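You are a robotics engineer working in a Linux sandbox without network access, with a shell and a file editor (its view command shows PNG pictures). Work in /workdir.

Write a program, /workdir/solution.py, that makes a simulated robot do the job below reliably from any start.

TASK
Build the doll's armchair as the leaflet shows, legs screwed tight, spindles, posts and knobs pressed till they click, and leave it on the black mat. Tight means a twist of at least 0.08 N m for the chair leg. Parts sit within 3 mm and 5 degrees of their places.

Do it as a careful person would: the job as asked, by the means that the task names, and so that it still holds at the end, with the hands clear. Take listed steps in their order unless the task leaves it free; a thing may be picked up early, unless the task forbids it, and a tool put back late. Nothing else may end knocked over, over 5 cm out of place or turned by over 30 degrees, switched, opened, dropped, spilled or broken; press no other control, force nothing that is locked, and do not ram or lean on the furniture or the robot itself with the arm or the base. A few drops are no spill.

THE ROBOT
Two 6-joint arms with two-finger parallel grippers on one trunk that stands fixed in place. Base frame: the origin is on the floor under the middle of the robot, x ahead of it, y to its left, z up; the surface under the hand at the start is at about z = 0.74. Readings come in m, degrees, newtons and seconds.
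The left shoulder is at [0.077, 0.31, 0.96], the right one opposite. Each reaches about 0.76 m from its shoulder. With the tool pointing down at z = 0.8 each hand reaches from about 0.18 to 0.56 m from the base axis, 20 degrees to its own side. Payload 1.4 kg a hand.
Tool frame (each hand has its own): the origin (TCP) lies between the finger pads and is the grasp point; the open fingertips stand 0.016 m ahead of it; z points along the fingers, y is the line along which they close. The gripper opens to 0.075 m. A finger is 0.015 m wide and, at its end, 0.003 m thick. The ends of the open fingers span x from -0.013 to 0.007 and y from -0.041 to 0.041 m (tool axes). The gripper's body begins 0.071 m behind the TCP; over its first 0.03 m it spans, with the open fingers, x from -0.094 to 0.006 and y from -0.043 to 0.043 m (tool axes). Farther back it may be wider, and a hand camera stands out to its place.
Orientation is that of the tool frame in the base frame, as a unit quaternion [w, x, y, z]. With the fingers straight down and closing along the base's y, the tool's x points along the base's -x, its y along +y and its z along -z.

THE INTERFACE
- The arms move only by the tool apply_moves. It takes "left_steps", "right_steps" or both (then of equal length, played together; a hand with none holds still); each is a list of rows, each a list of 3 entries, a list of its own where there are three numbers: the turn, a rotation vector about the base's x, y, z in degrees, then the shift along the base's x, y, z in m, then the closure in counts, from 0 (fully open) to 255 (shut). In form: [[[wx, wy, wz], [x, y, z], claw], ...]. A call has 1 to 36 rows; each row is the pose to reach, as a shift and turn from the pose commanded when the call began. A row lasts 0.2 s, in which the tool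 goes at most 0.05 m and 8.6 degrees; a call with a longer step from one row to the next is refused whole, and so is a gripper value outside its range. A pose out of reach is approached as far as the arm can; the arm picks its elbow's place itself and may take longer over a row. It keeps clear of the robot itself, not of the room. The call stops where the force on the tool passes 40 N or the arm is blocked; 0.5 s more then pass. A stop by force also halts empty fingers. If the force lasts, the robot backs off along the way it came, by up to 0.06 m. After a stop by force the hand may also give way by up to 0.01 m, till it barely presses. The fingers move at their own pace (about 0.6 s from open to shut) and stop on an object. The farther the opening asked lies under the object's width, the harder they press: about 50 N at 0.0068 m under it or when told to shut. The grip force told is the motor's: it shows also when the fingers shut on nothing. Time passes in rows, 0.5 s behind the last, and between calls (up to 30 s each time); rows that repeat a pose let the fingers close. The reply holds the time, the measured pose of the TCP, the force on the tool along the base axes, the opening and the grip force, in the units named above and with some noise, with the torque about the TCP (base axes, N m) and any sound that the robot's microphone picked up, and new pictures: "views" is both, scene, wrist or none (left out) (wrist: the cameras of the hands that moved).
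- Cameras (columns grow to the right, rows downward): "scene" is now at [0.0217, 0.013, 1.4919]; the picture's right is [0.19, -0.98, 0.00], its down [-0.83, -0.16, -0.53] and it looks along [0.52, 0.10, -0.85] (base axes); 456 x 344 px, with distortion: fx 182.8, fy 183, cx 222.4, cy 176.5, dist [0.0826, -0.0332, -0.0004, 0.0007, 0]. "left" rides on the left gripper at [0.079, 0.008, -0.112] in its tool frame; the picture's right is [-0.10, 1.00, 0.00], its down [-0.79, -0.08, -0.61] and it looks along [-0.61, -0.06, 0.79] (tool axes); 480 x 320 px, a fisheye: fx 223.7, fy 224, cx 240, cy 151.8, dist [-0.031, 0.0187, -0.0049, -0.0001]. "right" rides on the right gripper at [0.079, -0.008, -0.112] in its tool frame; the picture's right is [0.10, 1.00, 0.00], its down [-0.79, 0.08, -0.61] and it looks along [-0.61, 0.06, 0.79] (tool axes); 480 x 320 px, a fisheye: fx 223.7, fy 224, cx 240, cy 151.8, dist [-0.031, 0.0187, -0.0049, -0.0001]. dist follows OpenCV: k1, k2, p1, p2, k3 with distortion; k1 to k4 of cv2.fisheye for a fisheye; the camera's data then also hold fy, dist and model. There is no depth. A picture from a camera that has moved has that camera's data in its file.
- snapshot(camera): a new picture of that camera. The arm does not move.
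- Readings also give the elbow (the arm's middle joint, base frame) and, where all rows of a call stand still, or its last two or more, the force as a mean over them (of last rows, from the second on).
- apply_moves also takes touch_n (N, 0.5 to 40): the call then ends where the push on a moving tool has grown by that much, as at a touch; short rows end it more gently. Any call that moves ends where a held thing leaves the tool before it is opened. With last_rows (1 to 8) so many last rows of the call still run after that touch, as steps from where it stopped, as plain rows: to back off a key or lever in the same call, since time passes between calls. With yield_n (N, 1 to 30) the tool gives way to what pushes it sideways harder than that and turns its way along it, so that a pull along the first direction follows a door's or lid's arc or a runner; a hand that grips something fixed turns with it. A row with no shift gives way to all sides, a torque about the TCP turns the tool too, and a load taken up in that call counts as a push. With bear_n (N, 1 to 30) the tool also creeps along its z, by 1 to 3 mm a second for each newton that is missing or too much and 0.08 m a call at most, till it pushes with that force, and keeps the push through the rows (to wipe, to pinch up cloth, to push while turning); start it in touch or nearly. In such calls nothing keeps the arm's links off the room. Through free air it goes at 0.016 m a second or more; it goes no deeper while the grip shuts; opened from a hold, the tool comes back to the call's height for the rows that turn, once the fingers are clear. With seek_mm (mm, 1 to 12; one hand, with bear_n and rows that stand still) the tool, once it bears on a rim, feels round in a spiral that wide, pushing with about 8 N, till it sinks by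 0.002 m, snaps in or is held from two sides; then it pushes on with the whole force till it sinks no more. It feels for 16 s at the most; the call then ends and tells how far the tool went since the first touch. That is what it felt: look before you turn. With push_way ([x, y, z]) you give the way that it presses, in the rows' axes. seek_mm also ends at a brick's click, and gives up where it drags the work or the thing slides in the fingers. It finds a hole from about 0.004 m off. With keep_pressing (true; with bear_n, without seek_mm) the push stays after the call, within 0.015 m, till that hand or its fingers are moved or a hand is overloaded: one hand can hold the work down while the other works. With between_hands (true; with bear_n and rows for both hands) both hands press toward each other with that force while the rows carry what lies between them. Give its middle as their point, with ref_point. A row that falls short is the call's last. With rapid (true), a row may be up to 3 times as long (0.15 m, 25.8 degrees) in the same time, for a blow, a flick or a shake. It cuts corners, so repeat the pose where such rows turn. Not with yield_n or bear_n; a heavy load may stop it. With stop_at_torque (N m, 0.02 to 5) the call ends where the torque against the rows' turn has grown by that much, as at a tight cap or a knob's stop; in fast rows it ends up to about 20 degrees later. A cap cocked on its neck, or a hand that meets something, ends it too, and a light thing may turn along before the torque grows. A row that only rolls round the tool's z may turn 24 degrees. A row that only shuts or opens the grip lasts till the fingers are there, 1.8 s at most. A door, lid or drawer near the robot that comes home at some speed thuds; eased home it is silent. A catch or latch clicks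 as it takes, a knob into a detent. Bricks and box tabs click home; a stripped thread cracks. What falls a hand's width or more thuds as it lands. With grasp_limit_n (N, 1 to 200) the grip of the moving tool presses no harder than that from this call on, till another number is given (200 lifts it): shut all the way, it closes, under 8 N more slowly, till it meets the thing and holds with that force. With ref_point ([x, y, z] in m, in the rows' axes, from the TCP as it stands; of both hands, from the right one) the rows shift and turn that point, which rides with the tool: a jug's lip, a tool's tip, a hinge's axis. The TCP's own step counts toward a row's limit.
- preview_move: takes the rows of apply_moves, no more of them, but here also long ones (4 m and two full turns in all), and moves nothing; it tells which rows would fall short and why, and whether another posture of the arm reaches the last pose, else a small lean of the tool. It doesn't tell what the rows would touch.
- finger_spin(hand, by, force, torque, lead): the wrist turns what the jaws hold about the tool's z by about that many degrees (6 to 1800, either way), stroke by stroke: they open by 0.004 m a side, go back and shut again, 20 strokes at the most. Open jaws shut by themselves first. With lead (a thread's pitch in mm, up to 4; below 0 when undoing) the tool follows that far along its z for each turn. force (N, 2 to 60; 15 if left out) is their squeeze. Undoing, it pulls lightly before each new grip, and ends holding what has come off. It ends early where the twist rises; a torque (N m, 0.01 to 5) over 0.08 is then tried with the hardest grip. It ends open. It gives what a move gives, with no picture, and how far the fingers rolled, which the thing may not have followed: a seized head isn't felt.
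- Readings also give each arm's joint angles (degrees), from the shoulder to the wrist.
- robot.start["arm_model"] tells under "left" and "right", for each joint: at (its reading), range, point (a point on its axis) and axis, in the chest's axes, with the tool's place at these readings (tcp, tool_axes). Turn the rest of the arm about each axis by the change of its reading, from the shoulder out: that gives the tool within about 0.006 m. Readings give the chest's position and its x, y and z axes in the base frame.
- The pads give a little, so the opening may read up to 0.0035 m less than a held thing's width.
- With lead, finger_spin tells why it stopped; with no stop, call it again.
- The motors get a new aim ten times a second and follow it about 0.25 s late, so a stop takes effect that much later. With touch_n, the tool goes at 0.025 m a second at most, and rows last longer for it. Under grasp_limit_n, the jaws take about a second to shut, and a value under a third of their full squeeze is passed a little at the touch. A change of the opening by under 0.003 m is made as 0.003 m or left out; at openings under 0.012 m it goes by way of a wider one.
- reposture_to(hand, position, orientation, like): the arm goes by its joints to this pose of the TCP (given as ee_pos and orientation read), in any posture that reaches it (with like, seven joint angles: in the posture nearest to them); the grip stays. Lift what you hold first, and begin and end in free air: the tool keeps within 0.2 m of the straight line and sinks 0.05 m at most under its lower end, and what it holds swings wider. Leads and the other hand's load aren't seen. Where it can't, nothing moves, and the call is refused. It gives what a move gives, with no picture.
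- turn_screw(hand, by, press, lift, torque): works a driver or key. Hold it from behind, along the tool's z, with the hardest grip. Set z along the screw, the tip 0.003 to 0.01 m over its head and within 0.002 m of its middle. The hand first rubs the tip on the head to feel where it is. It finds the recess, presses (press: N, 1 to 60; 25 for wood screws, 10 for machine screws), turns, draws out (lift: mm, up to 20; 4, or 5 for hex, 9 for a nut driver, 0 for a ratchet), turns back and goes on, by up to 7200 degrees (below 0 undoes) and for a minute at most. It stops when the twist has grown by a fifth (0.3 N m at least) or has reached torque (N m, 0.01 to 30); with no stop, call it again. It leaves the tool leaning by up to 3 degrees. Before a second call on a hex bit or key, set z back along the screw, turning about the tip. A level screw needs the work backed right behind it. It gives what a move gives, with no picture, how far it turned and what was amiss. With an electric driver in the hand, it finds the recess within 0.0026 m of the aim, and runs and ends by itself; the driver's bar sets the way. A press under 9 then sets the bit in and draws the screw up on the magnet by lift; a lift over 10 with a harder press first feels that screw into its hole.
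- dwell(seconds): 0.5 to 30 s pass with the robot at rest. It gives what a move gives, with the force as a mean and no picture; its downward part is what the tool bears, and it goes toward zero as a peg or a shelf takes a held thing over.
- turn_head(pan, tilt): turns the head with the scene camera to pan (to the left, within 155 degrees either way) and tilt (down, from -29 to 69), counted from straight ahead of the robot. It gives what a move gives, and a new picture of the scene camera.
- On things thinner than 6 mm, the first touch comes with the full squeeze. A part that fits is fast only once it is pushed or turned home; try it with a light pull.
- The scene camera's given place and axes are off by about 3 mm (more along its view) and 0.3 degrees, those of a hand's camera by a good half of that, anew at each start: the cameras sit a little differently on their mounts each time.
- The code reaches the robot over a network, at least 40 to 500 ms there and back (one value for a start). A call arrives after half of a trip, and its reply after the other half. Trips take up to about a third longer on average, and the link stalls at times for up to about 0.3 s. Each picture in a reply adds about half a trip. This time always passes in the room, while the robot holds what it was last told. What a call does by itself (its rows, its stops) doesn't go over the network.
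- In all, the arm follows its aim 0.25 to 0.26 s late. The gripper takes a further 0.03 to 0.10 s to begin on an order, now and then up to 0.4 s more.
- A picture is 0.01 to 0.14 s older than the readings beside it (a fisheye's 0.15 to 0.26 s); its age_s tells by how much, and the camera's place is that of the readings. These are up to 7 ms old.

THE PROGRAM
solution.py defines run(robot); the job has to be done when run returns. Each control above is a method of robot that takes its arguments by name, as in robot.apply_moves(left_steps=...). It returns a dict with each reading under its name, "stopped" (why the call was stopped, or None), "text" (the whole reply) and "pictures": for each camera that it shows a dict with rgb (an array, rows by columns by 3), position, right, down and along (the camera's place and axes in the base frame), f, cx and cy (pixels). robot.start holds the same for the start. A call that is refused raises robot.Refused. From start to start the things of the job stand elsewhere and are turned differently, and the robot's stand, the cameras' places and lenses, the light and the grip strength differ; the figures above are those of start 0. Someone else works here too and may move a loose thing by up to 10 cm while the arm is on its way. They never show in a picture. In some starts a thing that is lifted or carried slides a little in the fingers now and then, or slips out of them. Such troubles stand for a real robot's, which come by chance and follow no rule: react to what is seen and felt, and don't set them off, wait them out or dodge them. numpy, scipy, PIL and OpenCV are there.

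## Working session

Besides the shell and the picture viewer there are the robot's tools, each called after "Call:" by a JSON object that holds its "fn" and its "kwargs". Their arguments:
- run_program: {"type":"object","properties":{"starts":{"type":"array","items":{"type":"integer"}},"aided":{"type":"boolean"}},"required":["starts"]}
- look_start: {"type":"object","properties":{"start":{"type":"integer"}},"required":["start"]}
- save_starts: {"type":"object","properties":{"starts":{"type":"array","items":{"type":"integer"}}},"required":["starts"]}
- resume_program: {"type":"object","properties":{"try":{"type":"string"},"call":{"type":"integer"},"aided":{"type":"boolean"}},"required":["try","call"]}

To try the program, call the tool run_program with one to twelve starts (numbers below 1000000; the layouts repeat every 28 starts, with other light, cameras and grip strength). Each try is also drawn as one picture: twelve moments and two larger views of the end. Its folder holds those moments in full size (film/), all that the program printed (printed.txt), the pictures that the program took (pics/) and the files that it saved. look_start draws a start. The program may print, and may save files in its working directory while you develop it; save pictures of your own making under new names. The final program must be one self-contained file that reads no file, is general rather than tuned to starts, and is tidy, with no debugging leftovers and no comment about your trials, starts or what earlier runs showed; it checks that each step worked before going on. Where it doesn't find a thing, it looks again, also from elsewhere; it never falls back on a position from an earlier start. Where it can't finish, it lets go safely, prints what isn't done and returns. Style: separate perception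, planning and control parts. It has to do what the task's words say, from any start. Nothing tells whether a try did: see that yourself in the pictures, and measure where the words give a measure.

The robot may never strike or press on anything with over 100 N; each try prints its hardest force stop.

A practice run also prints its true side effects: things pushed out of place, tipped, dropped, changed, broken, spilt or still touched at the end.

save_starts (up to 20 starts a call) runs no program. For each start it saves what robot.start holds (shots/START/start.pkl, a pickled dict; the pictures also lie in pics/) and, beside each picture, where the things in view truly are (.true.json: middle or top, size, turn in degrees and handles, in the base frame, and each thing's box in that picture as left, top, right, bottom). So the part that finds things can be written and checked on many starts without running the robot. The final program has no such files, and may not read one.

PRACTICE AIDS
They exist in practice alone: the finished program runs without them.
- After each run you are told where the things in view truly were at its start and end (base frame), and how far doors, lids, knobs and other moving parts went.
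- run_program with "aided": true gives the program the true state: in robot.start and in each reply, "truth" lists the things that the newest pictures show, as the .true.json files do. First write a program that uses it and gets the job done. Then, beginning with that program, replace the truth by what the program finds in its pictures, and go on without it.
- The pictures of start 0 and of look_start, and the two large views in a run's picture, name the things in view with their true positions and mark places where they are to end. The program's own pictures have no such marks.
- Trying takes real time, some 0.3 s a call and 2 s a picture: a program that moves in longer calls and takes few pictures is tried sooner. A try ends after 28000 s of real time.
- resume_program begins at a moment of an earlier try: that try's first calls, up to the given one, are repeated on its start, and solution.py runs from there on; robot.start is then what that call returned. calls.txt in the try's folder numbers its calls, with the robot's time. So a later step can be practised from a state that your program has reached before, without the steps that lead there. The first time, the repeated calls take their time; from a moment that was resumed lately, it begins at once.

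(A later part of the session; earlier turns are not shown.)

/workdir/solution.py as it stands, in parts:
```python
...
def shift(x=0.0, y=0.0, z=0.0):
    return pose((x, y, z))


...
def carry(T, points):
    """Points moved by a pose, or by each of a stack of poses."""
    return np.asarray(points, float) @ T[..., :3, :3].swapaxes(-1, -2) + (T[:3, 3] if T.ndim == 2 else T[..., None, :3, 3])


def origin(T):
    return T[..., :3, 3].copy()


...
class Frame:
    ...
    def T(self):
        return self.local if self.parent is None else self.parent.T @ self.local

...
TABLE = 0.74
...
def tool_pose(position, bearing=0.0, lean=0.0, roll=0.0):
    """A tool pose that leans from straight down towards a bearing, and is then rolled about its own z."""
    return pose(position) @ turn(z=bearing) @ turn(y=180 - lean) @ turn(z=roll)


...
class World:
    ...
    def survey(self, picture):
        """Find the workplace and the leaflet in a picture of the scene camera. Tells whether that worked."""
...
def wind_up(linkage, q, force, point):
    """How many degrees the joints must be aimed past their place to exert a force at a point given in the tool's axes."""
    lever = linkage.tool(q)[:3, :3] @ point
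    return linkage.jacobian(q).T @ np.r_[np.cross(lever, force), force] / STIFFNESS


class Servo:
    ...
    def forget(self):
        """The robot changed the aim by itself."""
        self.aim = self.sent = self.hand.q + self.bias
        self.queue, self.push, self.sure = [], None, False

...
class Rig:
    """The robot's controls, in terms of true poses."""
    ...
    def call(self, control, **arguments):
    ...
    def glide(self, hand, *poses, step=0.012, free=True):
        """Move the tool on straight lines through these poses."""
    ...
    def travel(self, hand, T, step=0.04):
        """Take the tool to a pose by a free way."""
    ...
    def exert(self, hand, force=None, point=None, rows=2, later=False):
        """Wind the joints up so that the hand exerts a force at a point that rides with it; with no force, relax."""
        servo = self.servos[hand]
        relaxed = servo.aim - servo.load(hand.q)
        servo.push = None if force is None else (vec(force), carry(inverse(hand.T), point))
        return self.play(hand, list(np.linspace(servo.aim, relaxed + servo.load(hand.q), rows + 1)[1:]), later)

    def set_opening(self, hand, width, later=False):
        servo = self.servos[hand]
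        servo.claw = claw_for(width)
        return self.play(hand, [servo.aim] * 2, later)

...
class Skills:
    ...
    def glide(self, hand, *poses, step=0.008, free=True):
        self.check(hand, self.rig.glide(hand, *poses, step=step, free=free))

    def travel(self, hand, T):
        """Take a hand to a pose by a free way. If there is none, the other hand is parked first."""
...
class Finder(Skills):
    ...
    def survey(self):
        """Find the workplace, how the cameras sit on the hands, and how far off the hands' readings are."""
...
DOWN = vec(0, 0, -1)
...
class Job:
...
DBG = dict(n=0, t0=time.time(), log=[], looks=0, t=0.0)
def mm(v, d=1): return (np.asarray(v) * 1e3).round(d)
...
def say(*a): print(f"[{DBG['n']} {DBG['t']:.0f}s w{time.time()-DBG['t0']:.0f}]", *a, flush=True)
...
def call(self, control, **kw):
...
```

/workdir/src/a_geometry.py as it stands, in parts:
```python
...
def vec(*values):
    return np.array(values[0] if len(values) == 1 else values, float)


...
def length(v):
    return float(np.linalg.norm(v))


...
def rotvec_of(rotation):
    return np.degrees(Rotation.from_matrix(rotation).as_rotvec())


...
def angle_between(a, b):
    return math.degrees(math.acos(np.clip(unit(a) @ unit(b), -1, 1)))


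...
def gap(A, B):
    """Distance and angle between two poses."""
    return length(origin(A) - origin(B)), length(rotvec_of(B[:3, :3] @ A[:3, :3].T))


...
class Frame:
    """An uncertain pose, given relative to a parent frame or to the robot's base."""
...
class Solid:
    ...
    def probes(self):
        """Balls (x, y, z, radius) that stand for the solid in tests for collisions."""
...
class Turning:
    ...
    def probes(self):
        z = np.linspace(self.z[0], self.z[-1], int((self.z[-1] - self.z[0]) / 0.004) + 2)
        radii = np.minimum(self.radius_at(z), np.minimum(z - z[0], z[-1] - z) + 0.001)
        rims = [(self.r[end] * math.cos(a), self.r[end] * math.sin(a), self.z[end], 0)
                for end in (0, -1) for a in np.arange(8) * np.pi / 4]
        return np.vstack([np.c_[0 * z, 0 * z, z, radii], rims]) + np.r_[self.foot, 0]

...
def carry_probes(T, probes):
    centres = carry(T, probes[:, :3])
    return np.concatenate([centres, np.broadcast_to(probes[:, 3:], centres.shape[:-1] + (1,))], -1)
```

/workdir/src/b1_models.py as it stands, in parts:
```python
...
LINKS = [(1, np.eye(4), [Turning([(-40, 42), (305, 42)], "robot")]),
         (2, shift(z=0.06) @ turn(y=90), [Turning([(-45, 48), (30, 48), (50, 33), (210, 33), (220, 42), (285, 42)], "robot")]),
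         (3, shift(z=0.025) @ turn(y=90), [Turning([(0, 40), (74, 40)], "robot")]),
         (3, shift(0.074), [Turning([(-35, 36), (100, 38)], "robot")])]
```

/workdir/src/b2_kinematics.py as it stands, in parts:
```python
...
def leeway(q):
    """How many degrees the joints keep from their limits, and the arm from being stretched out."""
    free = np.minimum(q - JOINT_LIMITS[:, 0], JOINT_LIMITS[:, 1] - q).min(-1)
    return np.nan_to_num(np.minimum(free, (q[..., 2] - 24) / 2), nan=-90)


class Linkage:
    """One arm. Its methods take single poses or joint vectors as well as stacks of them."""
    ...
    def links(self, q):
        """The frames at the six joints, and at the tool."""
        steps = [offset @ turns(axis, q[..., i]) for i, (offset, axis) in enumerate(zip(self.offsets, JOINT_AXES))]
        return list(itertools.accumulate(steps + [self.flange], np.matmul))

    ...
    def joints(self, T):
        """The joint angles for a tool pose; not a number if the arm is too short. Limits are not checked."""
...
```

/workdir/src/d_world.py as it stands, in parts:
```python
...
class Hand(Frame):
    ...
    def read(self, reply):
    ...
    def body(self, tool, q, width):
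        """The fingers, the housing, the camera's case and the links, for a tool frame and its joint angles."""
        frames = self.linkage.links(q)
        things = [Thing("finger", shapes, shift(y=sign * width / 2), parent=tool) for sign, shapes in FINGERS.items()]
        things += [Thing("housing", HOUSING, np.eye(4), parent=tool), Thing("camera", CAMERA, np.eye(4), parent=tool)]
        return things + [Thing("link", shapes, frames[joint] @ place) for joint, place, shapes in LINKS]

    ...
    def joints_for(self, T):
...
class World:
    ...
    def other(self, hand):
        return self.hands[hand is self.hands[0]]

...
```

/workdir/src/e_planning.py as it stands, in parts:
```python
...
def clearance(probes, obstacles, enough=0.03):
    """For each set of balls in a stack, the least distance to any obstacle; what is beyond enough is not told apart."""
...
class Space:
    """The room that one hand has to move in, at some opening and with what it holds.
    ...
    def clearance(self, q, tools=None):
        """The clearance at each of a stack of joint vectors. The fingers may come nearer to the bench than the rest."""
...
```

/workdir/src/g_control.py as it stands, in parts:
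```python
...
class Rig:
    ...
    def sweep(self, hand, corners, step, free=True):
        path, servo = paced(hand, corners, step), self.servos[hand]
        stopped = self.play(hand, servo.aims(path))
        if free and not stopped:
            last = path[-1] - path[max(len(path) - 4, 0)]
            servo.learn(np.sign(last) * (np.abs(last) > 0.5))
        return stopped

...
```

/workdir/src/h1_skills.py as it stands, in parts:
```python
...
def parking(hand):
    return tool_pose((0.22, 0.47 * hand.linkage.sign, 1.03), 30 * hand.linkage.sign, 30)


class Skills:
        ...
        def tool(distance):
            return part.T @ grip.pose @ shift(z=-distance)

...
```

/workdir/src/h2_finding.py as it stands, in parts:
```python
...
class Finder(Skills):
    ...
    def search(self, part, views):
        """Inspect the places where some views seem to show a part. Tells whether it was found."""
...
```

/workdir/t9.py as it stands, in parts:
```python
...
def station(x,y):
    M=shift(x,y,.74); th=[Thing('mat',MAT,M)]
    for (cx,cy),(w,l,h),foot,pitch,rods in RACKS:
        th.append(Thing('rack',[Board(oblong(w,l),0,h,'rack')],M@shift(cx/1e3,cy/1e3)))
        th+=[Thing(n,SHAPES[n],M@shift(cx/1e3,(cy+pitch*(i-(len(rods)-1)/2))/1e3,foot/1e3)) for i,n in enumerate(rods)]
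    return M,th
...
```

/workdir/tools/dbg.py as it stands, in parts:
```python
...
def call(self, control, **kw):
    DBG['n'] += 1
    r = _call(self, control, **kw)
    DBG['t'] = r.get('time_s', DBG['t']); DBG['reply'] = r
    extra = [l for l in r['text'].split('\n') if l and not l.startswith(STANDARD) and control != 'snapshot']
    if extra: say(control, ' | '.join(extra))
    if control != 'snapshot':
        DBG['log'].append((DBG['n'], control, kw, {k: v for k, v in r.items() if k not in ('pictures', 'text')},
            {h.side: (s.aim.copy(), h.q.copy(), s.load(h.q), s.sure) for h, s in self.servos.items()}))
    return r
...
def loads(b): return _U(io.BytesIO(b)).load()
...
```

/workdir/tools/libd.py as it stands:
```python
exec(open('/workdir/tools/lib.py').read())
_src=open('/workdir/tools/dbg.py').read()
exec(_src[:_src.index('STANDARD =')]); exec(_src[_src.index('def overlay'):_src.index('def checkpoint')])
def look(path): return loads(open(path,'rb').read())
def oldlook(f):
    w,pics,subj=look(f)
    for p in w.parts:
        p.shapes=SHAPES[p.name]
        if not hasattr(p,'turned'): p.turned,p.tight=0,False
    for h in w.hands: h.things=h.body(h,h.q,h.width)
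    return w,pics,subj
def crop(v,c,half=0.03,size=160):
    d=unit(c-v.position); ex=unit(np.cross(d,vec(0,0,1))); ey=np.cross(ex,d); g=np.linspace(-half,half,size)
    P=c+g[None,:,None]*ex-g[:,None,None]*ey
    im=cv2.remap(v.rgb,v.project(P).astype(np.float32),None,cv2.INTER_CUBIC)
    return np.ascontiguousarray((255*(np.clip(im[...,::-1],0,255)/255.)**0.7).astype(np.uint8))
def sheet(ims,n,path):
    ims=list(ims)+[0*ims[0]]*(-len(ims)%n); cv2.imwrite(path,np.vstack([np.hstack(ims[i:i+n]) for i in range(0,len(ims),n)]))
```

```bash
cd /workdir; export OMP_NUM_THREADS=1; cat > tools/t51.py <<'E'
exec(open('/workdir/tools/libd.py').read())
import glob,sys,pickle
L={s:Linkage(s) for s in ('left','right')}
rows=[]
for f in sorted(glob.glob(sys.argv[1]+'*/log.pkl')):
    log=pickle.load(open(f,'rb'))
    for i,(n,control,kw,r,sv) in enumerate(log):
        if control!='apply_moves': continue
        side=[k for k in kw if k.endswith('steps')][0][:-6]
        aim,q,load,sure=sv[side]
        if np.abs(load).max()<1.5: continue
        qq=q if not r['stopped'] else log[i-1][4][side][1]
        d,a=gap(L[side].tool(aim),L[side].tool(qq))
        rows.append((d*1000,a,f.split('/')[1],n,side,np.round(load).astype(int),r.get(side+'_mean force',r[side+'_wrist_force']),(r['stopped'] or '')[:60], angle_between(L[side].tool(q)[:3,2],vec(0,0,-1))))
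rows.sort(key=lambda r:-r[0])
for r in rows[:14]+[r for r in rows[14:] if r[7]]: print('%.0f mm %.1f deg'%r[:2],*r[2:8],'lean %.0f'%r[8])
E
python3 tools/t51.py runs/014
```

```text
240 mm 47.9 deg 014_start7 626 right [ 0 16 11 21 -1  0] [-3.3, -1.1, 10.6]  lean 29
222 mm 43.6 deg 014_start7 625 right [ 0 15 10 19 -1  0] [-1.3, -1.5, 11.0]  lean 29
204 mm 39.3 deg 014_start7 624 right [ 0 13  9 17 -1  0] [-0.5, -0.1, 9.8]  lean 29
185 mm 35.1 deg 014_start7 623 right [ 0 12  8 15  0  0] [-3.9, -2.8, 9.9]  lean 29
165 mm 30.8 deg 014_start7 622 right [ 0 10  7 13  0  0] [1.5, 0.6, 13.1]  lean 29
144 mm 26.5 deg 014_start7 621 right [ 0  9  6 11  0  0] [1.9, 0.0, 12.0]  lean 29
142 mm 27.6 deg 014_start12 549 right [ 0  8  6 16  0  0] [-0.1, 0.5, 3.0] stopped in row 4 (right hand): the arm was blocked; the comm lean 43
140 mm 25.5 deg 014_start10 779 left [ 0  4  4 17  0  0] [-0.5, -0.4, 1.8] stopped in row 4 (left hand): the arm was blocked; the comma lean 94
139 mm 27.3 deg 014_start3 854 left [ 0  4  3 15  3  0] [0.8, 0.2, 0.5] stopped in row 4 (left hand): the arm was blocked (hand on s lean 112
136 mm 28.4 deg 014_start19 770 right [ 0  5  5 18  1  0] [0.2, 0.0, 1.6] stopped in row 4 (right hand): the arm was blocked; the comm lean 92
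135 mm 24.9 deg 014_start12 854 left [ 0  4  4 17  0  0] [-0.7, 0.1, 2.2] stopped in row 4 (left hand): the arm was blocked; the comma lean 93
132 mm 27.1 deg 014_start20 816 left [ 0  6  4 16 -1  0] [-0.7, -0.1, 2.5] stopped in row 4 (left hand): the arm was blocked; the comma lean 93
128 mm 27.6 deg 014_start10 806 right [ 0  7  6 15  3  0] [-0.7, 1.7, 3.4] stopped in row 4 (right hand): the arm was blocked; the comm lean 43
127 mm 21.1 deg 014_start23 639 right [ 0  5  4 11  1  0] [1.3, 1.3, 1.8] stopped in row 4 (right hand): the arm was blocked; the comm lean 51
127 mm 27.1 deg 014_start10 829 right [ 0  7  5 15  3  0] [-1.6, 0.9, 2.4] stopped in row 4 (right hand): the arm was blocked; the comm lean 43
122 mm 23.9 deg 014_start20 873 right [ 0  3  4 16 -1  0] [-0.7, -0.9, 0.4] stopped in row 4 (right hand): the arm was blocked; the comm lean 81
121 mm 24.8 deg 014_start20 895 right [ 0  5  5 17 -2  0] [-0.9, -0.5, 0.8] stopped in row 4 (right hand): the arm was blocked; the comm lean 60
115 mm 24.3 deg 014_start0 934 right [ 0  6  4 13 -2  0] [-0.2, -1.0, 1.6] stopped in row 4 (right hand): the arm was blocked (hand on  lean 46
91 mm 17.1 deg 014_start0 909 left [ 0  3  2 11  0  0] [-0.1, 0.3, 0.1] stopped in row 4 (left hand): the arm was blocked; the comma lean 92
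```

```bash
cd /workdir; export OMP_NUM_THREADS=1; cat > tools/t51.py <<'E'
exec(open('/workdir/tools/libd.py').read())
import glob,sys,pickle
L={s:Linkage(s) for s in ('left','right')}
ok=[];bad=[]
for f in sorted(glob.glob(sys.argv[1]+'*/log.pkl')):
    if 'start7/' in f: continue
    log=pickle.load(open(f,'rb'))
    for i,(n,control,kw,r,sv) in enumerate(log):
        if control!='apply_moves': continue
        side=[k for k in kw if k.endswith('steps')][0][:-6]
        aim,q,load,sure=sv[side]
        if np.abs(load).max()<1.5: continue
        qq=q if not r['stopped'] else log[i-1][4][side][1]
        d,a=gap(L[side].tool(aim),L[side].tool(qq))
        pa=log[i-1][4][side]; d0,a0=gap(L[side].tool(pa[0]),L[side].tool(pa[1]))
        (bad if r['stopped'] else ok).append((d*1000,a,f.split('/')[1][4:],n,np.round(aim-qq).astype(int),'F %.0f'%length(r.get(side+'_mean force',r[side+'_wrist_force'])),'before %.0f mm %.1f'%(d0*1000,a0),'F %.0f'%length(log[i-1][3][side+'_wrist_force']),(r['stopped'] or '')[8:16]))
ok.sort(key=lambda r:-r[0]); bad.sort(key=lambda r:r[0])
for r in ok[:10]+sorted(ok,key=lambda r:-r[1])[:5]+bad: print('%.0f mm %.1f deg'%r[:2],*r[2:])
E
python3 tools/t51.py runs/014; grep -a -h "stopped in" runs/014_start{12,10,0}/printed.txt | grep -av "##" | cut -c1-260 | head -5
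```

```text
124 mm 24.6 deg start8 628 [ 0  7  5 12  2  0] F 18 before 103 mm 19.9 F 15 
122 mm 23.5 deg start23 579 [ 0  6  5 12  3  0] F 18 before 95 mm 18.0 F 14 
119 mm 22.6 deg start23 524 [ 0  6  3 13  1  0] F 15 before 91 mm 17.0 F 12 
114 mm 21.4 deg start12 518 [ 0  6  4 12  0  0] F 15 before 88 mm 16.3 F 9 
114 mm 21.8 deg start12 548 [ 0  6  4 12  0  0] F 13 before 87 mm 16.4 F 11 
111 mm 21.8 deg start12 583 [ 0  5  5 12  2  0] F 15 before 83 mm 16.1 F 12 
108 mm 20.5 deg start20 558 [ 0  6  4 10 -1  0] F 16 before 85 mm 15.7 F 10 
108 mm 22.2 deg start23 614 [ 0  7  4 11  0  0] F 17 before 88 mm 18.0 F 15 
106 mm 23.0 deg start12 905 [-1  4  3 16  1  0] F 13 before 77 mm 16.1 F 9 
105 mm 18.2 deg start8 678 [0 6 3 9 1 0] F 13 before 77 mm 12.9 F 8 
124 mm 24.6 deg start8 628 [ 0  7  5 12  2  0] F 18 before 103 mm 19.9 F 15 
122 mm 23.5 deg start23 579 [ 0  6  5 12  3  0] F 18 before 95 mm 18.0 F 14 
106 mm 23.0 deg start12 905 [-1  4  3 16  1  0] F 13 before 77 mm 16.1 F 9 
119 mm 22.6 deg start23 524 [ 0  6  3 13  1  0] F 15 before 91 mm 17.0 F 12 
108 mm 22.2 deg start23 614 [ 0  7  4 11  0  0] F 17 before 88 mm 18.0 F 15 
91 mm 17.1 deg start0 909 [ 0  3  3 11  0  0] F 0 before 50 mm 9.2 F 6 in row 4
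115 mm 24.3 deg start0 934 [ 1  8  2 15 -2  0] F 2 before 89 mm 18.5 F 10 in row 4
121 mm 24.8 deg start20 895 [ 0  4  5 15 -2  1] F 1 before 90 mm 18.3 F 11 in row 4
122 mm 23.9 deg start20 873 [ 0  5  4 15 -1  0] F 1 before 83 mm 16.1 F 10 in row 4
127 mm 27.1 deg start10 829 [ 0  7  5 15  3  0] F 3 before 103 mm 21.7 F 17 in row 4
127 mm 21.1 deg start23 639 [ 0  7  3 12  1  0] F 3 before 90 mm 14.5 F 10 in row 4
128 mm 27.6 deg start10 806 [ 0  8  4 15  4  1] F 4 before 105 mm 22.1 F 15 in row 4
132 mm 27.1 deg start20 816 [ 0  6  4 17 -1  0] F 3 before 102 mm 20.6 F 13 in row 4
135 mm 24.9 deg start12 854 [ 0  4  5 16 -1  0] F 2 before 93 mm 16.7 F 9 in row 4
136 mm 28.4 deg start19 770 [ 0  6  5 18  0  0] F 2 before 104 mm 21.5 F 12 in row 4
139 mm 27.3 deg start3 854 [ 0  6  4 17  2  1] F 1 before 101 mm 19.8 F 9 in row 4
140 mm 25.5 deg start10 779 [ 0  5  4 16 -1  0] F 2 before 96 mm 17.2 F 9 in row 4
142 mm 27.6 deg start12 549 [ 0  7  5 15  0  0] F 3 before 114 mm 21.8 F 13 in row 4
[549 1224s w1730] apply_moves heard: snap | stops so far: 1 | stopped in row 4 (right hand): the arm was blocked; the commanded pose is now the measured one
[854 1898s w2921] apply_moves stops so far: 2 | stopped in row 4 (left hand): the arm was blocked; the commanded pose is now the measured one
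[779 1659s w2442] apply_moves stops so far: 1 | stopped in row 4 (left hand): the arm was blocked; the commanded pose is now the measured one
[806 1700s w2519] apply_moves stops so far: 2 | stopped in row 4 (right hand): the arm was blocked; the commanded pose is now the measured one
[829 1731s w2591] apply_moves stops so far: 3 | stopped in row 4 (right hand): the arm was blocked; the commanded pose is now the measured one
```

```bash
cd /workdir; cat tools/build.sh; cat > exp2.py <<'E'
def run(robot):
    DBG['robot'] = robot
    job = Job(Rig(robot, World(robot.start))); rig = job.rig; w = job.world
    try:
        job.finder.survey()
        h = w.hands[1]; s = rig.servos[h]
        spot = origin(w.station.T @ shift(0.0, -0.40))
        T0 = tool_pose((spot[0], spot[1], TABLE + 0.013), -10, 45)
        def report(label, r):
            d, a = gap(h.linkage.tool(AIM[0]), h.reading)
            say('##', label, 'lag %.0f mm %.1f deg' % (d * 1e3, a), (AIM[0] - h.q).round(0), 'F', h.force.round(1), 'at', mm(h.position - T0[:3, 3], 0), (r or '')[:70])
        AIM = [None]
        def down():
            job.fitter.travel(h, shift(z=0.04) @ T0); rig.set_opening(h, 0.0)
            rig.glide(h, shift(z=0.02) @ T0); rig.glide(h, shift(z=-0.004) @ T0, step=0.004, free=False)
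        def up():
            rig.exert(h, rows=4); rig.glide(h, shift(z=0.04) @ T0)
        def ladder(label, forces, rows):
            down()
            for f in forces:
                point = carry(h.T, (0, 0, 0.014))
                AIM[0] = s.aim - s.load(h.q) + wind_up(h.linkage, h.q, f * DOWN, vec(0, 0, 0.014))
                r = rig.exert(h, f * DOWN, point, rows=rows)
                if r or f % 4 == 0 and f >= 12: report(f'{label} {f}', r)
                if r or length(h.force) > 33: break
            up()
        ladder('A', range(4, 41, 4), 4)
        ladder('B', range(2, 41, 2), 2)
        ladder('C', range(1, 41, 1), 1)
        ladder('D', [32], 32)
        ladder('E', range(4, 41, 4), 12)
        down()
        for f in (12, 20, 25, 30, 30):
            r = rig.call('apply_moves', right_steps=[[[0, 0, 0], [0, 0, 0], 255]] * 20, bear_n=f, push_way=[0, 0, -1], keep_pressing=True)
            say('## bear', f, h.force.round(1), mm(h.position - T0[:3, 3], 0), 'lean %.1f' % angle_between(h.T[:3, 2], DOWN), r['stopped'])
        s.forget(); rig.glide(h, shift(z=0.04) @ T0)
    except Exception:
        say('##', traceback.format_exc())
E
tools/build.sh exp2.py; python3 -c "import ast;ast.parse(open('solution.py').read())"
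```

```text
#!/bin/bash
# build.sh [experiment.py [checkpoint.pkl]]
cd /workdir
if [ -z "$1" ]; then cat src/*.py > solution.py; else
{ cat src/*.py tools/dbg.py; if [ -n "$2" ]; then echo "STATE='$(base64 -w0 $2)'"; else echo "STATE=None"; fi; cat $1; } > solution.py; fi
python3 -m py_compile solution.py && echo built
built
```

Call:
{"fn": "run_program", "kwargs": {"starts": [0]}}

```text
start 0: the program ran to its end; ended at 221 s after 117 calls; force stops 2, the hardest at 46 N; side effects: none; picture: runs/015_start0/film.png
truly, at the start (base frame, m): black mat top [0.43, -0.012, 0.742], turned -90.0 degrees; chair seat middle [0.429, -0.013, 0.757], turned 90.0 degrees; chair arm middle [0.588, -0.006, 0.747], turned 4.0 degrees; chair arm middle [0.378, 0.165, 0.747], turned -130.0 degrees; crest rail middle [0.247, -0.083, 0.753], turned -99.0 degrees; chair leg middle [0.54, 0.327, 0.796], turned 90.0 degrees; chair leg middle [0.54, 0.271, 0.796], turned 90.0 degrees; chair leg middle [0.54, 0.215, 0.796], turned 90.0 degrees; chair leg middle [0.54, 0.159, 0.796], turned 90.0 degrees; dark back spindle middle [0.43, -0.202, 0.826], turned -90.0 degrees; dark back spindle middle [0.43, -0.247, 0.826], turned -90.0 degrees; dark back spindle middle [0.43, -0.293, 0.826], turned -90.0 degrees; tall back post middle [0.54, -0.296, 0.84], turned -90.0 degrees; tall back post middle [0.54, -0.345, 0.84], turned -90.0 degrees; short arm post middle [0.54, -0.2, 0.789], turned -90.0 degrees; short arm post middle [0.54, -0.248, 0.789], turned -90.0 degrees
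truly, at the end (base frame, m): black mat top [0.43, -0.012, 0.742], turned -90.0 degrees; chair seat middle [0.429, -0.013, 0.757], turned 90.0 degrees; chair arm middle [0.588, -0.006, 0.747], turned 4.0 degrees; chair arm middle [0.378, 0.165, 0.747], turned -130.0 degrees; crest rail middle [0.247, -0.083, 0.753], turned -99.0 degrees; chair leg middle [0.54, 0.327, 0.796], turned 90.0 degrees; chair leg middle [0.54, 0.271, 0.796], turned 90.0 degrees; chair leg middle [0.54, 0.215, 0.796], turned 90.0 degrees; chair leg middle [0.54, 0.159, 0.796], turned 90.0 degrees; dark back spindle middle [0.43, -0.202, 0.826], turned -90.0 degrees; dark back spindle middle [0.43, -0.247, 0.826], turned -90.0 degrees; dark back spindle middle [0.43, -0.293, 0.826], turned -90.0 degrees; tall back post middle [0.54, -0.296, 0.84], turned -90.0 degrees; tall back post middle [0.54, -0.345, 0.84], turned -90.0 degrees; short arm post middle [0.54, -0.2, 0.789], turned -90.0 degrees; short arm post middle [0.54, -0.248, 0.789], turned -90.0 degrees
so far: 3
[98 165s w163] apply_moves stops so far: 3
[99 168s w165] apply_moves stops so far: 3
[100 171s w167] apply_moves stops so far: 3
[101 174s w170] apply_moves stops so far: 3
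[101 174s w170] ## E 12 lag 78 mm 14.7 deg [ 0.  4.  1.  9. -1. -1.] F [-8.8  2.1 22.2] at [-1.  1. -2.] 
[102 177s w173] apply_moves stops so far: 3
[102 177s w173] ## E 16 lag 102 mm 19.3 deg [ 0.  5.  2. 12. -1. -0.] F [-7.4  1.9 25.4] at [-3.  1. -4.] 
[103 180s w175] apply_moves stops so far: 3
[103 180s w175] ## E 20 lag 124 mm 23.6 deg [ 0.  6.  3. 15. -2. -0.] F [-7.4  1.7 26.4] at [-5.  2. -8.] 
[104 184s w178] apply_moves stops so far: 3
[104 184s w178] ## E 24 lag 147 mm 28.1 deg [ 0.  7.  3. 18. -2. -1.] F [-4.8  1.6 29.4] at [-7.  2. -9.] 
[105 187s w181] apply_moves stops so far: 3
[105 187s w181] ## E 28 lag 169 mm 32.5 deg [ 0.  8.  4. 21. -2. -1.] F [-9.2  2.6 36.4] at [ -9.   3. -11.] 
[106 189s w184] apply_moves stops so far: 3
[107 192s w186] apply_moves stops so far: 3
[108 193s w188] apply_moves stops so far: 3
[109 194s w189] apply_moves stops so far: 3
[110 196s w191] apply_moves stops so far: 3
[111 200s w194] apply_moves stops so far: 3
[112 205s w199] apply_moves stops so far: 3
[112 205s w199] ## bear 12 [-9.9  1.8 15.6] [ 0. -1.  0.] lean 45.1 None
[113 210s w204] apply_moves stops so far: 3
[113 210s w204] ## bear 20 [-14.5   3.   22.9] [ 0. -0. -0.] lean 45.2 None
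[114 214s w209] apply_moves stops so far: 3
[114 214s w209] ## bear 25 [-17.4   3.7  27.6] [ 0. -0. -1.] lean 45.4 None
[115 216s w211] apply_moves stops so far: 4, the hardest at 44 N | stopped in row 5 (right hand): the force on the tool passed its limit at 44 N (the readings are from after the stop); the commanded pose is now the measured one
[115 216s w211] ## bear 30 [-20.1   4.3  31. ] [ 1. -0.  1.] lean 45.5 stopped in row 5 (right hand): the force on the tool passed its limit at 44 N (the readings are from after the stop); the commanded pose is now the measured one
[116 218s w214] apply_moves stops so far: 5, the hardest at 46 N | stopped in row 6 (right hand): the force on the tool passed its limit at 46 N (the readings are from after the stop); the commanded pose is now the measured one
[116 218s w214] ## bear 30 [-11.5   2.7  18.4] [1. 1. 1.] lean 46.3 stopped in row 6 (right hand): the force on the tool passed its limit at 46 N (the readings are from after the stop); the commanded pose is now the measured one
[117 221s w216] apply_moves stops so far: 5, the hardest at 46 N
```

```bash
cd /workdir; sed -i "s/if l and not l.startswith(STANDARD) and control != 'snapshot'\]/if l and not l.startswith(STANDARD + ('stops so far',)) and control != 'snapshot']/" tools/dbg.py; grep -a "##" runs/015_start0/printed.txt | cut -c1-170 | head -24
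```

```text
[29 57s w60] ## A 12 lag 80 mm 14.7 deg [-0.  4.  2.  9. -1. -0.] F [-4.6  1.  18.6] at [ 0. -1. -2.] 
[30 58s w61] ## A 16 lag 105 mm 19.6 deg [ 0.  5.  2. 12. -1. -0.] F [-3.8  1.6 22.1] at [-1. -1. -3.] 
[31 60s w63] ## A 20 lag 125 mm 23.9 deg [ 0.  6.  3. 15. -1. -0.] F [-4.8  1.5 25.4] at [-5.  0. -8.] 
[32 62s w65] ## A 24 lag 148 mm 28.3 deg [ 0.  7.  3. 18. -2. -0.] F [-1.9  0.7 25.7] at [-7.  1. -9.] 
[33 64s w67] ## A 28 lag 184 mm 36.2 deg [ 0.  9.  4. 24. -2. -0.] F [-3.4  1.1  7.5] at [ 2. -1. -0.] stopped in row 4 (right hand): the arm was blocked (hand on somethi
[45 84s w87] ## B 12 lag 90 mm 16.9 deg [ 0.  4.  2. 11. -1. -0.] F [-4.1  2.2 18.1] at [-2.  0. -2.] 
[47 86s w89] ## B 16 lag 115 mm 21.8 deg [ 0.  6.  3. 14. -1. -0.] F [-3.3  1.1 20.7] at [-3.  0. -3.] 
[49 88s w90] ## B 20 lag 135 mm 26.0 deg [ 0.  6.  3. 17. -1. -0.] F [-4.2  0.7 24.9] at [-7.  2. -8.] 
[51 91s w93] ## B 24 lag 170 mm 33.2 deg [ 0.  8.  3. 22. -1. -0.] F [-3.9  1.   8.8] at [-1. -0. -0.] stopped in row 2 (right hand): the arm was blocked (hand on somethi
[69 115s w115] ## C 12 lag 83 mm 15.4 deg [ 0.  5.  1.  9. -1. -0.] F [-7.3  1.4 20.4] at [-5.  1. -2.] 
[73 119s w121] ## C 16 lag 108 mm 20.2 deg [ 0.  6.  2. 12. -1. -0.] F [-5.4  1.5 23.9] at [-6.  1. -3.] 
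[77 123s w124] ## C 20 lag 128 mm 24.5 deg [ 0.  6.  3. 15. -1. -0.] F [-6.4  1.5 25.5] at [-9.  2. -7.] 
[81 127s w128] ## C 24 lag 149 mm 28.6 deg [ 0.  7.  3. 18. -2. -0.] F [-6.7  2.1 29.1] at [-12.   3. -10.] 
[85 130s w132] ## C 28 lag 173 mm 33.4 deg [ 0.  8.  4. 21. -2. -0.] F [-4.5  1.9 33.1] at [-13.   3. -10.] 
[92 152s w151] ## D 32 lag 209 mm 41.5 deg [-0. 10.  4. 27. -2.  0.] F [-0.2  0.   3.7] at [ 1. -0.  1.] stopped in row 32 (right hand): the arm was blocked (hand on some
[101 174s w170] ## E 12 lag 78 mm 14.7 deg [ 0.  4.  1.  9. -1. -1.] F [-8.8  2.1 22.2] at [-1.  1. -2.] 
[102 177s w173] ## E 16 lag 102 mm 19.3 deg [ 0.  5.  2. 12. -1. -0.] F [-7.4  1.9 25.4] at [-3.  1. -4.] 
[103 180s w175] ## E 20 lag 124 mm 23.6 deg [ 0.  6.  3. 15. -2. -0.] F [-7.4  1.7 26.4] at [-5.  2. -8.] 
[104 184s w178] ## E 24 lag 147 mm 28.1 deg [ 0.  7.  3. 18. -2. -1.] F [-4.8  1.6 29.4] at [-7.  2. -9.] 
[105 187s w181] ## E 28 lag 169 mm 32.5 deg [ 0.  8.  4. 21. -2. -1.] F [-9.2  2.6 36.4] at [ -9.   3. -11.] 
[112 205s w199] ## bear 12 [-9.9  1.8 15.6] [ 0. -1.  0.] lean 45.1 None
[113 210s w204] ## bear 20 [-14.5   3.   22.9] [ 0. -0. -0.] lean 45.2 None
[114 214s w209] ## bear 25 [-17.4   3.7  27.6] [ 0. -0. -1.] lean 45.4 None
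[115 216s w211] ## bear 30 [-20.1   4.3  31. ] [ 1. -0.  1.] lean 45.5 stopped in row 5 (right hand): the force on the tool passed its limit at 44 N (the readings are fro
```

```bash
cd /workdir; cat > exp2.py <<'E'
import re
def run(robot):
    DBG['robot'] = robot
    job = Job(Rig(robot, World(robot.start))); rig = job.rig; w = job.world
    out = []
    rnd = np.random.default_rng(1)
    def stacks(h, q):
        sp = Space(w, h, bare=True); fr = h.linkage.links(q)
        return [carry_probes(fr[-1], g) for g in sp.groups] + [carry_probes(fr[j] @ p, s[0].probes[:-16:6]) for j, p, s in LINKS[1:]]
    def probe(h, goal, obstacles, label):
        s = rig.servos[h]; base = h.linkage.tool(s.sent)
        path = s.sent + np.linspace(0, 1, 200)[:, None] * (goal - s.sent)
        room = np.min([clearance(st, obstacles, 0.2) for st in stacks(h, path)], axis=0)
        if room.min() > -0.005 or room[0] < 0.07: return False
        a = np.flatnonzero(room < 0.07)[0]; b = np.flatnonzero(room < -0.005)[0]
        idx = np.r_[np.linspace(0, a, 7)[1:-1], np.linspace(a, b, 30)]
        qs = s.sent + (idx / 199)[:, None] * (goal - s.sent)
        rows = [[rotvec_of(T[:3, :3] @ base[:3, :3].T).tolist(), (origin(T) - origin(base)).tolist(), s.claw] for T in h.linkage.tool(qs)]
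        if max(length(r[0]) for r in rows) > 150: return False
        try: text = robot.preview_move(**{h.side + '_steps': rows})['text']
        except robot.Refused as e: say('refused', e); return False
        out.append((label, h.side, qs, w.other(h).q.copy(), h.width, w.other(h).width, text))
        if len(out) < 3: say(text)
        return True
    try:
        for h in w.hands: rig.sweep(h, [h.joints_for(parking(h))], 0.04); rig.set_opening(h, 0.03)
        for h in w.hands:
            n = 0; sg = h.linkage.sign
            rig.sweep(h, [h.joints_for(tool_pose((0.36, 0.2 * sg, 0.92), -20 * sg, 20))], 0.04)
            while n < 90:
                g = h.linkage.joints(tool_pose((rnd.uniform(0.12, 0.26), rnd.uniform(-0.15, 0.45) * sg, rnd.uniform(0.76, 0.9)), rnd.uniform(-130, 60) * sg, rnd.uniform(-15, 50)))
                if leeway(g) > 3: n += probe(h, g, [w.pedestal], 'body')
            rig.sweep(h, [h.joints_for(parking(h))], 0.04)
        for k in range(8):
            h = w.hands[k % 2]; o = w.other(h); sg = h.linkage.sign
            rig.sweep(h, [h.joints_for(parking(h))], 0.04)
            while True:
                g = o.joints_for(tool_pose((rnd.uniform(0.3, 0.45), rnd.uniform(-0.1, 0.05) * sg, rnd.uniform(0.95, 1.03)), rnd.uniform(10, 80) * sg, rnd.uniform(20, 70)))
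                if leeway(g) > 6: break
            rig.sweep(o, [g], 0.04)
            n = 0
            for _ in range(600):
                g = h.linkage.joints(tool_pose(o.position + rnd.uniform(-0.12, 0.12, 3) + (0, 0, 0.05), rnd.uniform(-100, 0) * sg, rnd.uniform(10, 90)))
                if leeway(g) > 3: n += probe(h, g, o.things, 'arm')
                if n >= 20: break
            rig.sweep(o, [o.joints_for(parking(o))], 0.04)
    except Exception:
        say('##', traceback.format_exc())
    pickle.dump(out, open('probe.pkl', 'wb')); say('done', len(out))
E
tools/build.sh exp2.py
```

```text
built
```

Call:
{"fn": "run_program", "kwargs": {"starts": [0]}}

```text
start 0: the program ran to its end; ended at 251 s after 372 calls; force stops 0; side effects: none; picture: runs/016_start0/film.png
truly, at the start (base frame, m): black mat top [0.43, -0.012, 0.742], turned -90.0 degrees; chair seat middle [0.429, -0.013, 0.757], turned 90.0 degrees; chair arm middle [0.588, -0.006, 0.747], turned 4.0 degrees; chair arm middle [0.378, 0.165, 0.747], turned -130.0 degrees; crest rail middle [0.247, -0.083, 0.753], turned -99.0 degrees; chair leg middle [0.54, 0.327, 0.796], turned 90.0 degrees; chair leg middle [0.54, 0.271, 0.796], turned 90.0 degrees; chair leg middle [0.54, 0.215, 0.796], turned 90.0 degrees; chair leg middle [0.54, 0.159, 0.796], turned 90.0 degrees; dark back spindle middle [0.43, -0.202, 0.826], turned -90.0 degrees; dark back spindle middle [0.43, -0.247, 0.826], turned -90.0 degrees; dark back spindle middle [0.43, -0.293, 0.826], turned -90.0 degrees; tall back post middle [0.54, -0.296, 0.84], turned -90.0 degrees; tall back post middle [0.54, -0.345, 0.84], turned -90.0 degrees; short arm post middle [0.54, -0.2, 0.789], turned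 -90.0 degrees; short arm post middle [0.54, -0.248, 0.789], turned -90.0 degrees
truly, at the end (base frame, m): black mat top [0.43, -0.012, 0.742], turned -90.0 degrees; chair seat middle [0.429, -0.013, 0.757], turned 90.0 degrees; chair arm middle [0.588, -0.006, 0.747], turned 4.0 degrees; chair arm middle [0.378, 0.165, 0.747], turned -130.0 degrees; crest rail middle [0.247, -0.083, 0.753], turned -99.0 degrees; chair leg middle [0.54, 0.327, 0.796], turned 90.0 degrees; chair leg middle [0.54, 0.271, 0.796], turned 90.0 degrees; chair leg middle [0.54, 0.215, 0.796], turned 90.0 degrees; chair leg middle [0.54, 0.159, 0.796], turned 90.0 degrees; dark back spindle middle [0.43, -0.202, 0.826], turned -90.0 degrees; dark back spindle middle [0.43, -0.247, 0.826], turned -90.0 degrees; dark back spindle middle [0.43, -0.293, 0.826], turned -90.0 degrees; tall back post middle [0.54, -0.296, 0.84], turned -90.0 degrees; tall back post middle [0.54, -0.345, 0.84], turned -90.0 degrees; short arm post middle [0.54, -0.2, 0.789], turned -90.0 degrees; short arm post middle [0.54, -0.248, 0.789], turned -90.0 degrees
[5 12s w9] every row is in reach
[5 12s w10] every row is in reach
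[32 251s w288] done 340
```

```bash
cd /workdir; export OMP_NUM_THREADS=1; cat > tools/t52.py <<'E'
exec(open('/workdir/tools/libd.py').read())
import pickle,re,collections
out=pickle.load(open('runs/016_start0/probe.pkl','rb'))
print(collections.Counter((o[0],re.sub(r'[\d.]+','#',o[-1])[:110]) for o in out).most_common(8))
print([o[-1] for o in out if 'body' in o[-1]][0][:900])
E
python3 tools/t52.py
```

```text
[(('arm', 'every row is in reach'), 147), (('body', 'every row is in reach'), 136), (('body', "left hand would fall short: row # (row #: the arm would meet the robot's body; short by # m and # degrees; no "), 9), (('body', "right hand would fall short: row #, # (row #: the arm would meet the robot's body; short by # m and # degrees;"), 7), (('body', "right hand would fall short: row # (row #: the arm would meet the robot's body; short by # m and # degrees; no"), 5), (('body', "left hand would fall short: row #, # (row #: the arm would meet the robot's body; short by # m and # degrees; "), 4), (('arm', 'left hand would fall short: row #, # (row #: the arm would meet the other arm; short by # m and # degrees; no '), 4), (('body', "left hand would fall short: row #, #, # (row #: the arm would meet the robot's body; short by # m and # degree"), 3)]
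left hand would fall short: row 12, 13, 14, 15, 16, 17, 18, 19, 20, 21, 22, 23, 24, 25, 26, 27, 28, 29, 30, 31, 32, 33, 34, 35 (row 12: the arm would meet the robot's body; short by 0.006 m and 1.0 degrees; no clear posture reaches the last pose from here; it does with the tool turned by [-25.0, -14.0, -8.0] degrees about the base axes)
```

```bash
cd /workdir; export OMP_NUM_THREADS=1; cat src/b2_kinematics.py | sed -n 5,76p; cat > tools/t52.py <<'E'
exec(open('/workdir/tools/libd.py').read())
import pickle,re,collections
out=pickle.load(open('runs/016_start0/probe.pkl','rb'))
n,job=loads(open(sorted(__import__('glob').glob('runs/014_start0/ck/*'))[0],'rb').read()); w=job.world
H={h.side:h for h in w.hands}
def stacks(h,q):
    sp = Space(w, h, 0.03, bare=True); fr = h.linkage.links(q)
    return [carry_probes(fr[-1], g) for g in sp.groups] + [carry_probes(fr[j] @ p, s[0].probes[:-16:6]) for j, p, s in LINKS[1:]]
res=[]
for label,side,qs,qo,wd,wo,text in out:
    m=re.search(r'\(row (\d+): the arm would meet',text)
    if not m: continue
    k=int(m.group(1))-1; h=H[side]; o=w.other(h)
    obs=[w.pedestal] if label=='body' else o.body(Frame(o.linkage.tool(qo)),qo,wo)
    c=[clearance(st,obs,0.3)[0] for st in stacks(h,qs[k:k+1])]
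    T=h.linkage.tool(qs[k])
    res.append((label,min(c),side[0],mm(c,0),qs[k].round(0),origin(T).round(3)))
for lab in ('body','arm'):
  for r in sorted([r for r in res if r[0]==lab],key=lambda r:-r[1])[:13]: print(r[0],*r[2:])
E
python3 tools/t52.py
```

```text
# ======================================================================================

UPPER_ARM = 0.264
FOREARM = (0.245, 0.060)
WRIST_LINK = 0.074
WRIST_IN_TOOL = vec(-0.044, 0, -0.1663)
TOOL_AT_REST = np.array([[0.0, 0, 1], [0, 1, 0], [-1, 0, 0]])
JOINT_AXES = (2, 1, 1, 1, 2, 0)
JOINT_LIMITS = vec([(-100, 100), (-88, 118), (2, 175), (-88, 88), (-88, 88), (-118, 118)])


def tool_pose(position, bearing=0.0, lean=0.0, roll=0.0):
    """A tool pose that leans from straight down towards a bearing, and is then rolled about its own z."""
    return pose(position) @ turn(z=bearing) @ turn(y=180 - lean) @ turn(z=roll)


def turns(axis, angles):
    """A stack of turns about one axis."""
    out = np.tile(np.eye(4), np.shape(angles) + (1, 1))
    i, j = (axis + 1) % 3, (axis + 2) % 3
    out[..., i, i] = out[..., j, j] = np.cos(np.radians(angles))
    out[..., j, i] = np.sin(np.radians(angles))
    out[..., i, j] = -out[..., j, i]
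    return out


def leeway(q):
    """How many degrees the joints keep from their limits, and the arm from being stretched out."""
    free = np.minimum(q - JOINT_LIMITS[:, 0], JOINT_LIMITS[:, 1] - q).min(-1)
    return np.nan_to_num(np.minimum(free, (q[..., 2] - 24) / 2), nan=-90)


class Linkage:
    """One arm. Its methods take single poses or joint vectors as well as stacks of them."""

    def __init__(self, side):
        self.sign = 1 if side == "left" else -1
        self.foot = vec(0.06, 0.3 * self.sign, 0.96)
        self.offsets = [pose(self.foot), shift(0.02), shift(z=UPPER_ARM) @ turn(y=-90),
                        shift(FOREARM[0], 0, FOREARM[1]), shift(WRIST_LINK), np.eye(4)]
        self.flange = pose(rotation=TOOL_AT_REST) @ pose(-WRIST_IN_TOOL)

    def links(self, q):
        """The frames at the six joints, and at the tool."""
        steps = [offset @ turns(axis, q[..., i]) for i, (offset, axis) in enumerate(zip(self.offsets, JOINT_AXES))]
        return list(itertools.accumulate(steps + [self.flange], np.matmul))

    def tool(self, q):
        return self.links(q)[-1]

    def jacobian(self, q):
        """The tool's turn and shift, in base axes, for a radian of each joint."""
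        links = self.links(q)
        axes = np.array([link[:3, k] for link, k in zip(links, JOINT_AXES)])
        levers = origin(links[-1]) - np.array([origin(link) for link in links[:6]])
        return np.vstack([axes.T, np.cross(axes, levers).T])

    def joints(self, T):
        """The joint angles for a tool pose; not a number if the arm is too short. Limits are not checked."""
        wrist = T[..., :3, :3] @ WRIST_IN_TOOL + origin(T) - self.foot
        base = np.arctan2(wrist[..., 1], wrist[..., 0])
        hand = turns(2, -np.degrees(base))[..., :3, :3] @ T[..., :3, :3] @ TOOL_AT_REST.T
        pitch = np.pi / 2 + wrap(np.arctan2(-hand[..., 2, 0], hand[..., 0, 0]) - np.pi / 2, 2 * np.pi)
        out = np.hypot(wrist[..., 0], wrist[..., 1]) - 0.02 - WRIST_LINK * np.cos(pitch)
        up = wrist[..., 2] + WRIST_LINK * np.sin(pitch)
        forearm = math.hypot(*FOREARM)
        cosine = (out ** 2 + up ** 2 - UPPER_ARM ** 2 - forearm ** 2) / (2 * UPPER_ARM * forearm)
        bend = np.arccos(np.where(np.abs(cosine) < 1, cosine, np.nan))
        shoulder = np.arctan2(out, up) - np.arctan2(forearm * np.sin(bend), UPPER_ARM + forearm * np.cos(bend))
        elbow = bend + math.atan2(FOREARM[1], FOREARM[0])
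        yaw, roll = np.arcsin(np.clip(hand[..., 1, 0], -1, 1)), np.arctan2(-hand[..., 1, 2], hand[..., 1, 1])
        return np.degrees(np.stack([base, shoulder, elbow, pitch - shoulder - elbow + np.pi / 2, yaw, roll], -1))
body l [ 74.  81.  59. 214. 205. 166.] [  4. -35. 144.  38.   9.  -9.] [0.27  0.334 0.928]
body l [ 59.  57.  55. 187. 159. 121.] [-10. -18. 143.  42.   2. -13.] [0.24  0.262 0.876]
body l [ 54.  81.  88. 202. 202. 164.] [ 16. -27. 139.  51.  -1.   3.] [0.231 0.35  0.918]
body r [ 51.  90.  90. 234. 212. 174.] [ 22. -32. 139.  52.  -3.   8.] [ 0.225 -0.236  0.928]
body r [ 43.  75.  44. 205. 198. 157.] [ 41. -40. 149.  31.  -1.   0.] [ 0.228 -0.156  0.926]
body l [ 43.  42.  74. 184. 150. 114.] [  7. -13. 140.  50.  -1. -11.] [0.221 0.308 0.875]
body l [ 45.  58.  36. 196. 181. 143.] [-19. -35. 150.  35. -11.  14.] [0.244 0.213 0.903]
body r [ 34.  58.  47. 200. 182. 144.] [ 33. -30. 146.  37.   5.  -7.] [ 0.228 -0.183  0.9  ]
body l [ 34.  51.  50. 196. 173. 135.] [-33. -24. 144.  38.  -0.   1.] [0.228 0.189 0.889]
body l [ 25.  32.  22. 175. 155. 117.] [-27. -29. 152.  31.  -7.  12.] [0.229 0.201 0.872]
body r [ 42.  43.  18. 180. 165. 127.] [-20. -40. 155.  35.  17. -22.] [ 0.242 -0.33   0.888]
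body r [ 51.  51.  15. 174. 159. 121.] [-22. -32. 154.  27.   6.  -8.] [ 0.259 -0.367  0.88 ]
body l [ 11.  23.  35. 170. 141. 104.] [-43. -15. 146.  36.   2. -11.] [0.2   0.169 0.858]
arm r [12. 11. 53. 84. 54.  0.] [ 53.   7. 114.   8. -41.  23.] [ 0.394 -0.012  0.982]
arm l [ -1.   5.  83. 143. 112.  81.] [-35.  23.  52.  75. -17.  26.] [0.398 0.031 1.1  ]
arm l [15. 13. 64. 70. 44. -3.] [-43.  16.  92.  53.  13. -34.] [0.353 0.044 0.953]
arm l [36. -2.  3. 15. 13. -3.] [-41.  34.  69.  22.  30. -14.] [ 0.547 -0.022  1.019]
arm r [ 6.  2. 73. 47. 33. -3.] [50. 16. 99. 50. -1.  4.] [ 0.29  -0.022  0.922]
arm r [-3. -3. 38. 81. 87. 53.] [ 43.   6.  83.  41.  14. -12.] [0.362 0.027 1.105]
arm l [27. 11. 38. 22. 14. -3.] [-41.  26. 105. -26.  26.  -1.] [ 0.537 -0.014  0.984]
arm l [ -4.  17.  69. 136. 115.  85.] [-28.  12.  83.  27. -43.  20.] [ 0.434 -0.017  1.113]
arm r [-5. -5.  5. 32. -2. -3.] [ 44.   2. 123.  -3.  -3.   0.] [0.388 0.002 0.973]
arm l [48. -6. 40.  8.  6. -3.] [-36.  39.  66.  21.   8.  -4.] [ 0.56  -0.042  0.982]
arm l [ -6.  17.  77. 156. 127.  85.] [-51.  -6. 113.   6.  -1.   1.] [ 0.34  -0.051  1.08 ]
arm l [-12.  -7.  58. 122.  82.  44.] [-45.  10.  83.  41.  18. -14.] [0.408 0.009 1.075]
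arm r [ -3. -20.  15.  59.  52.  17.] [ 48.  11.  86.  18. -16.   2.] [0.438 0.052 1.117]
```

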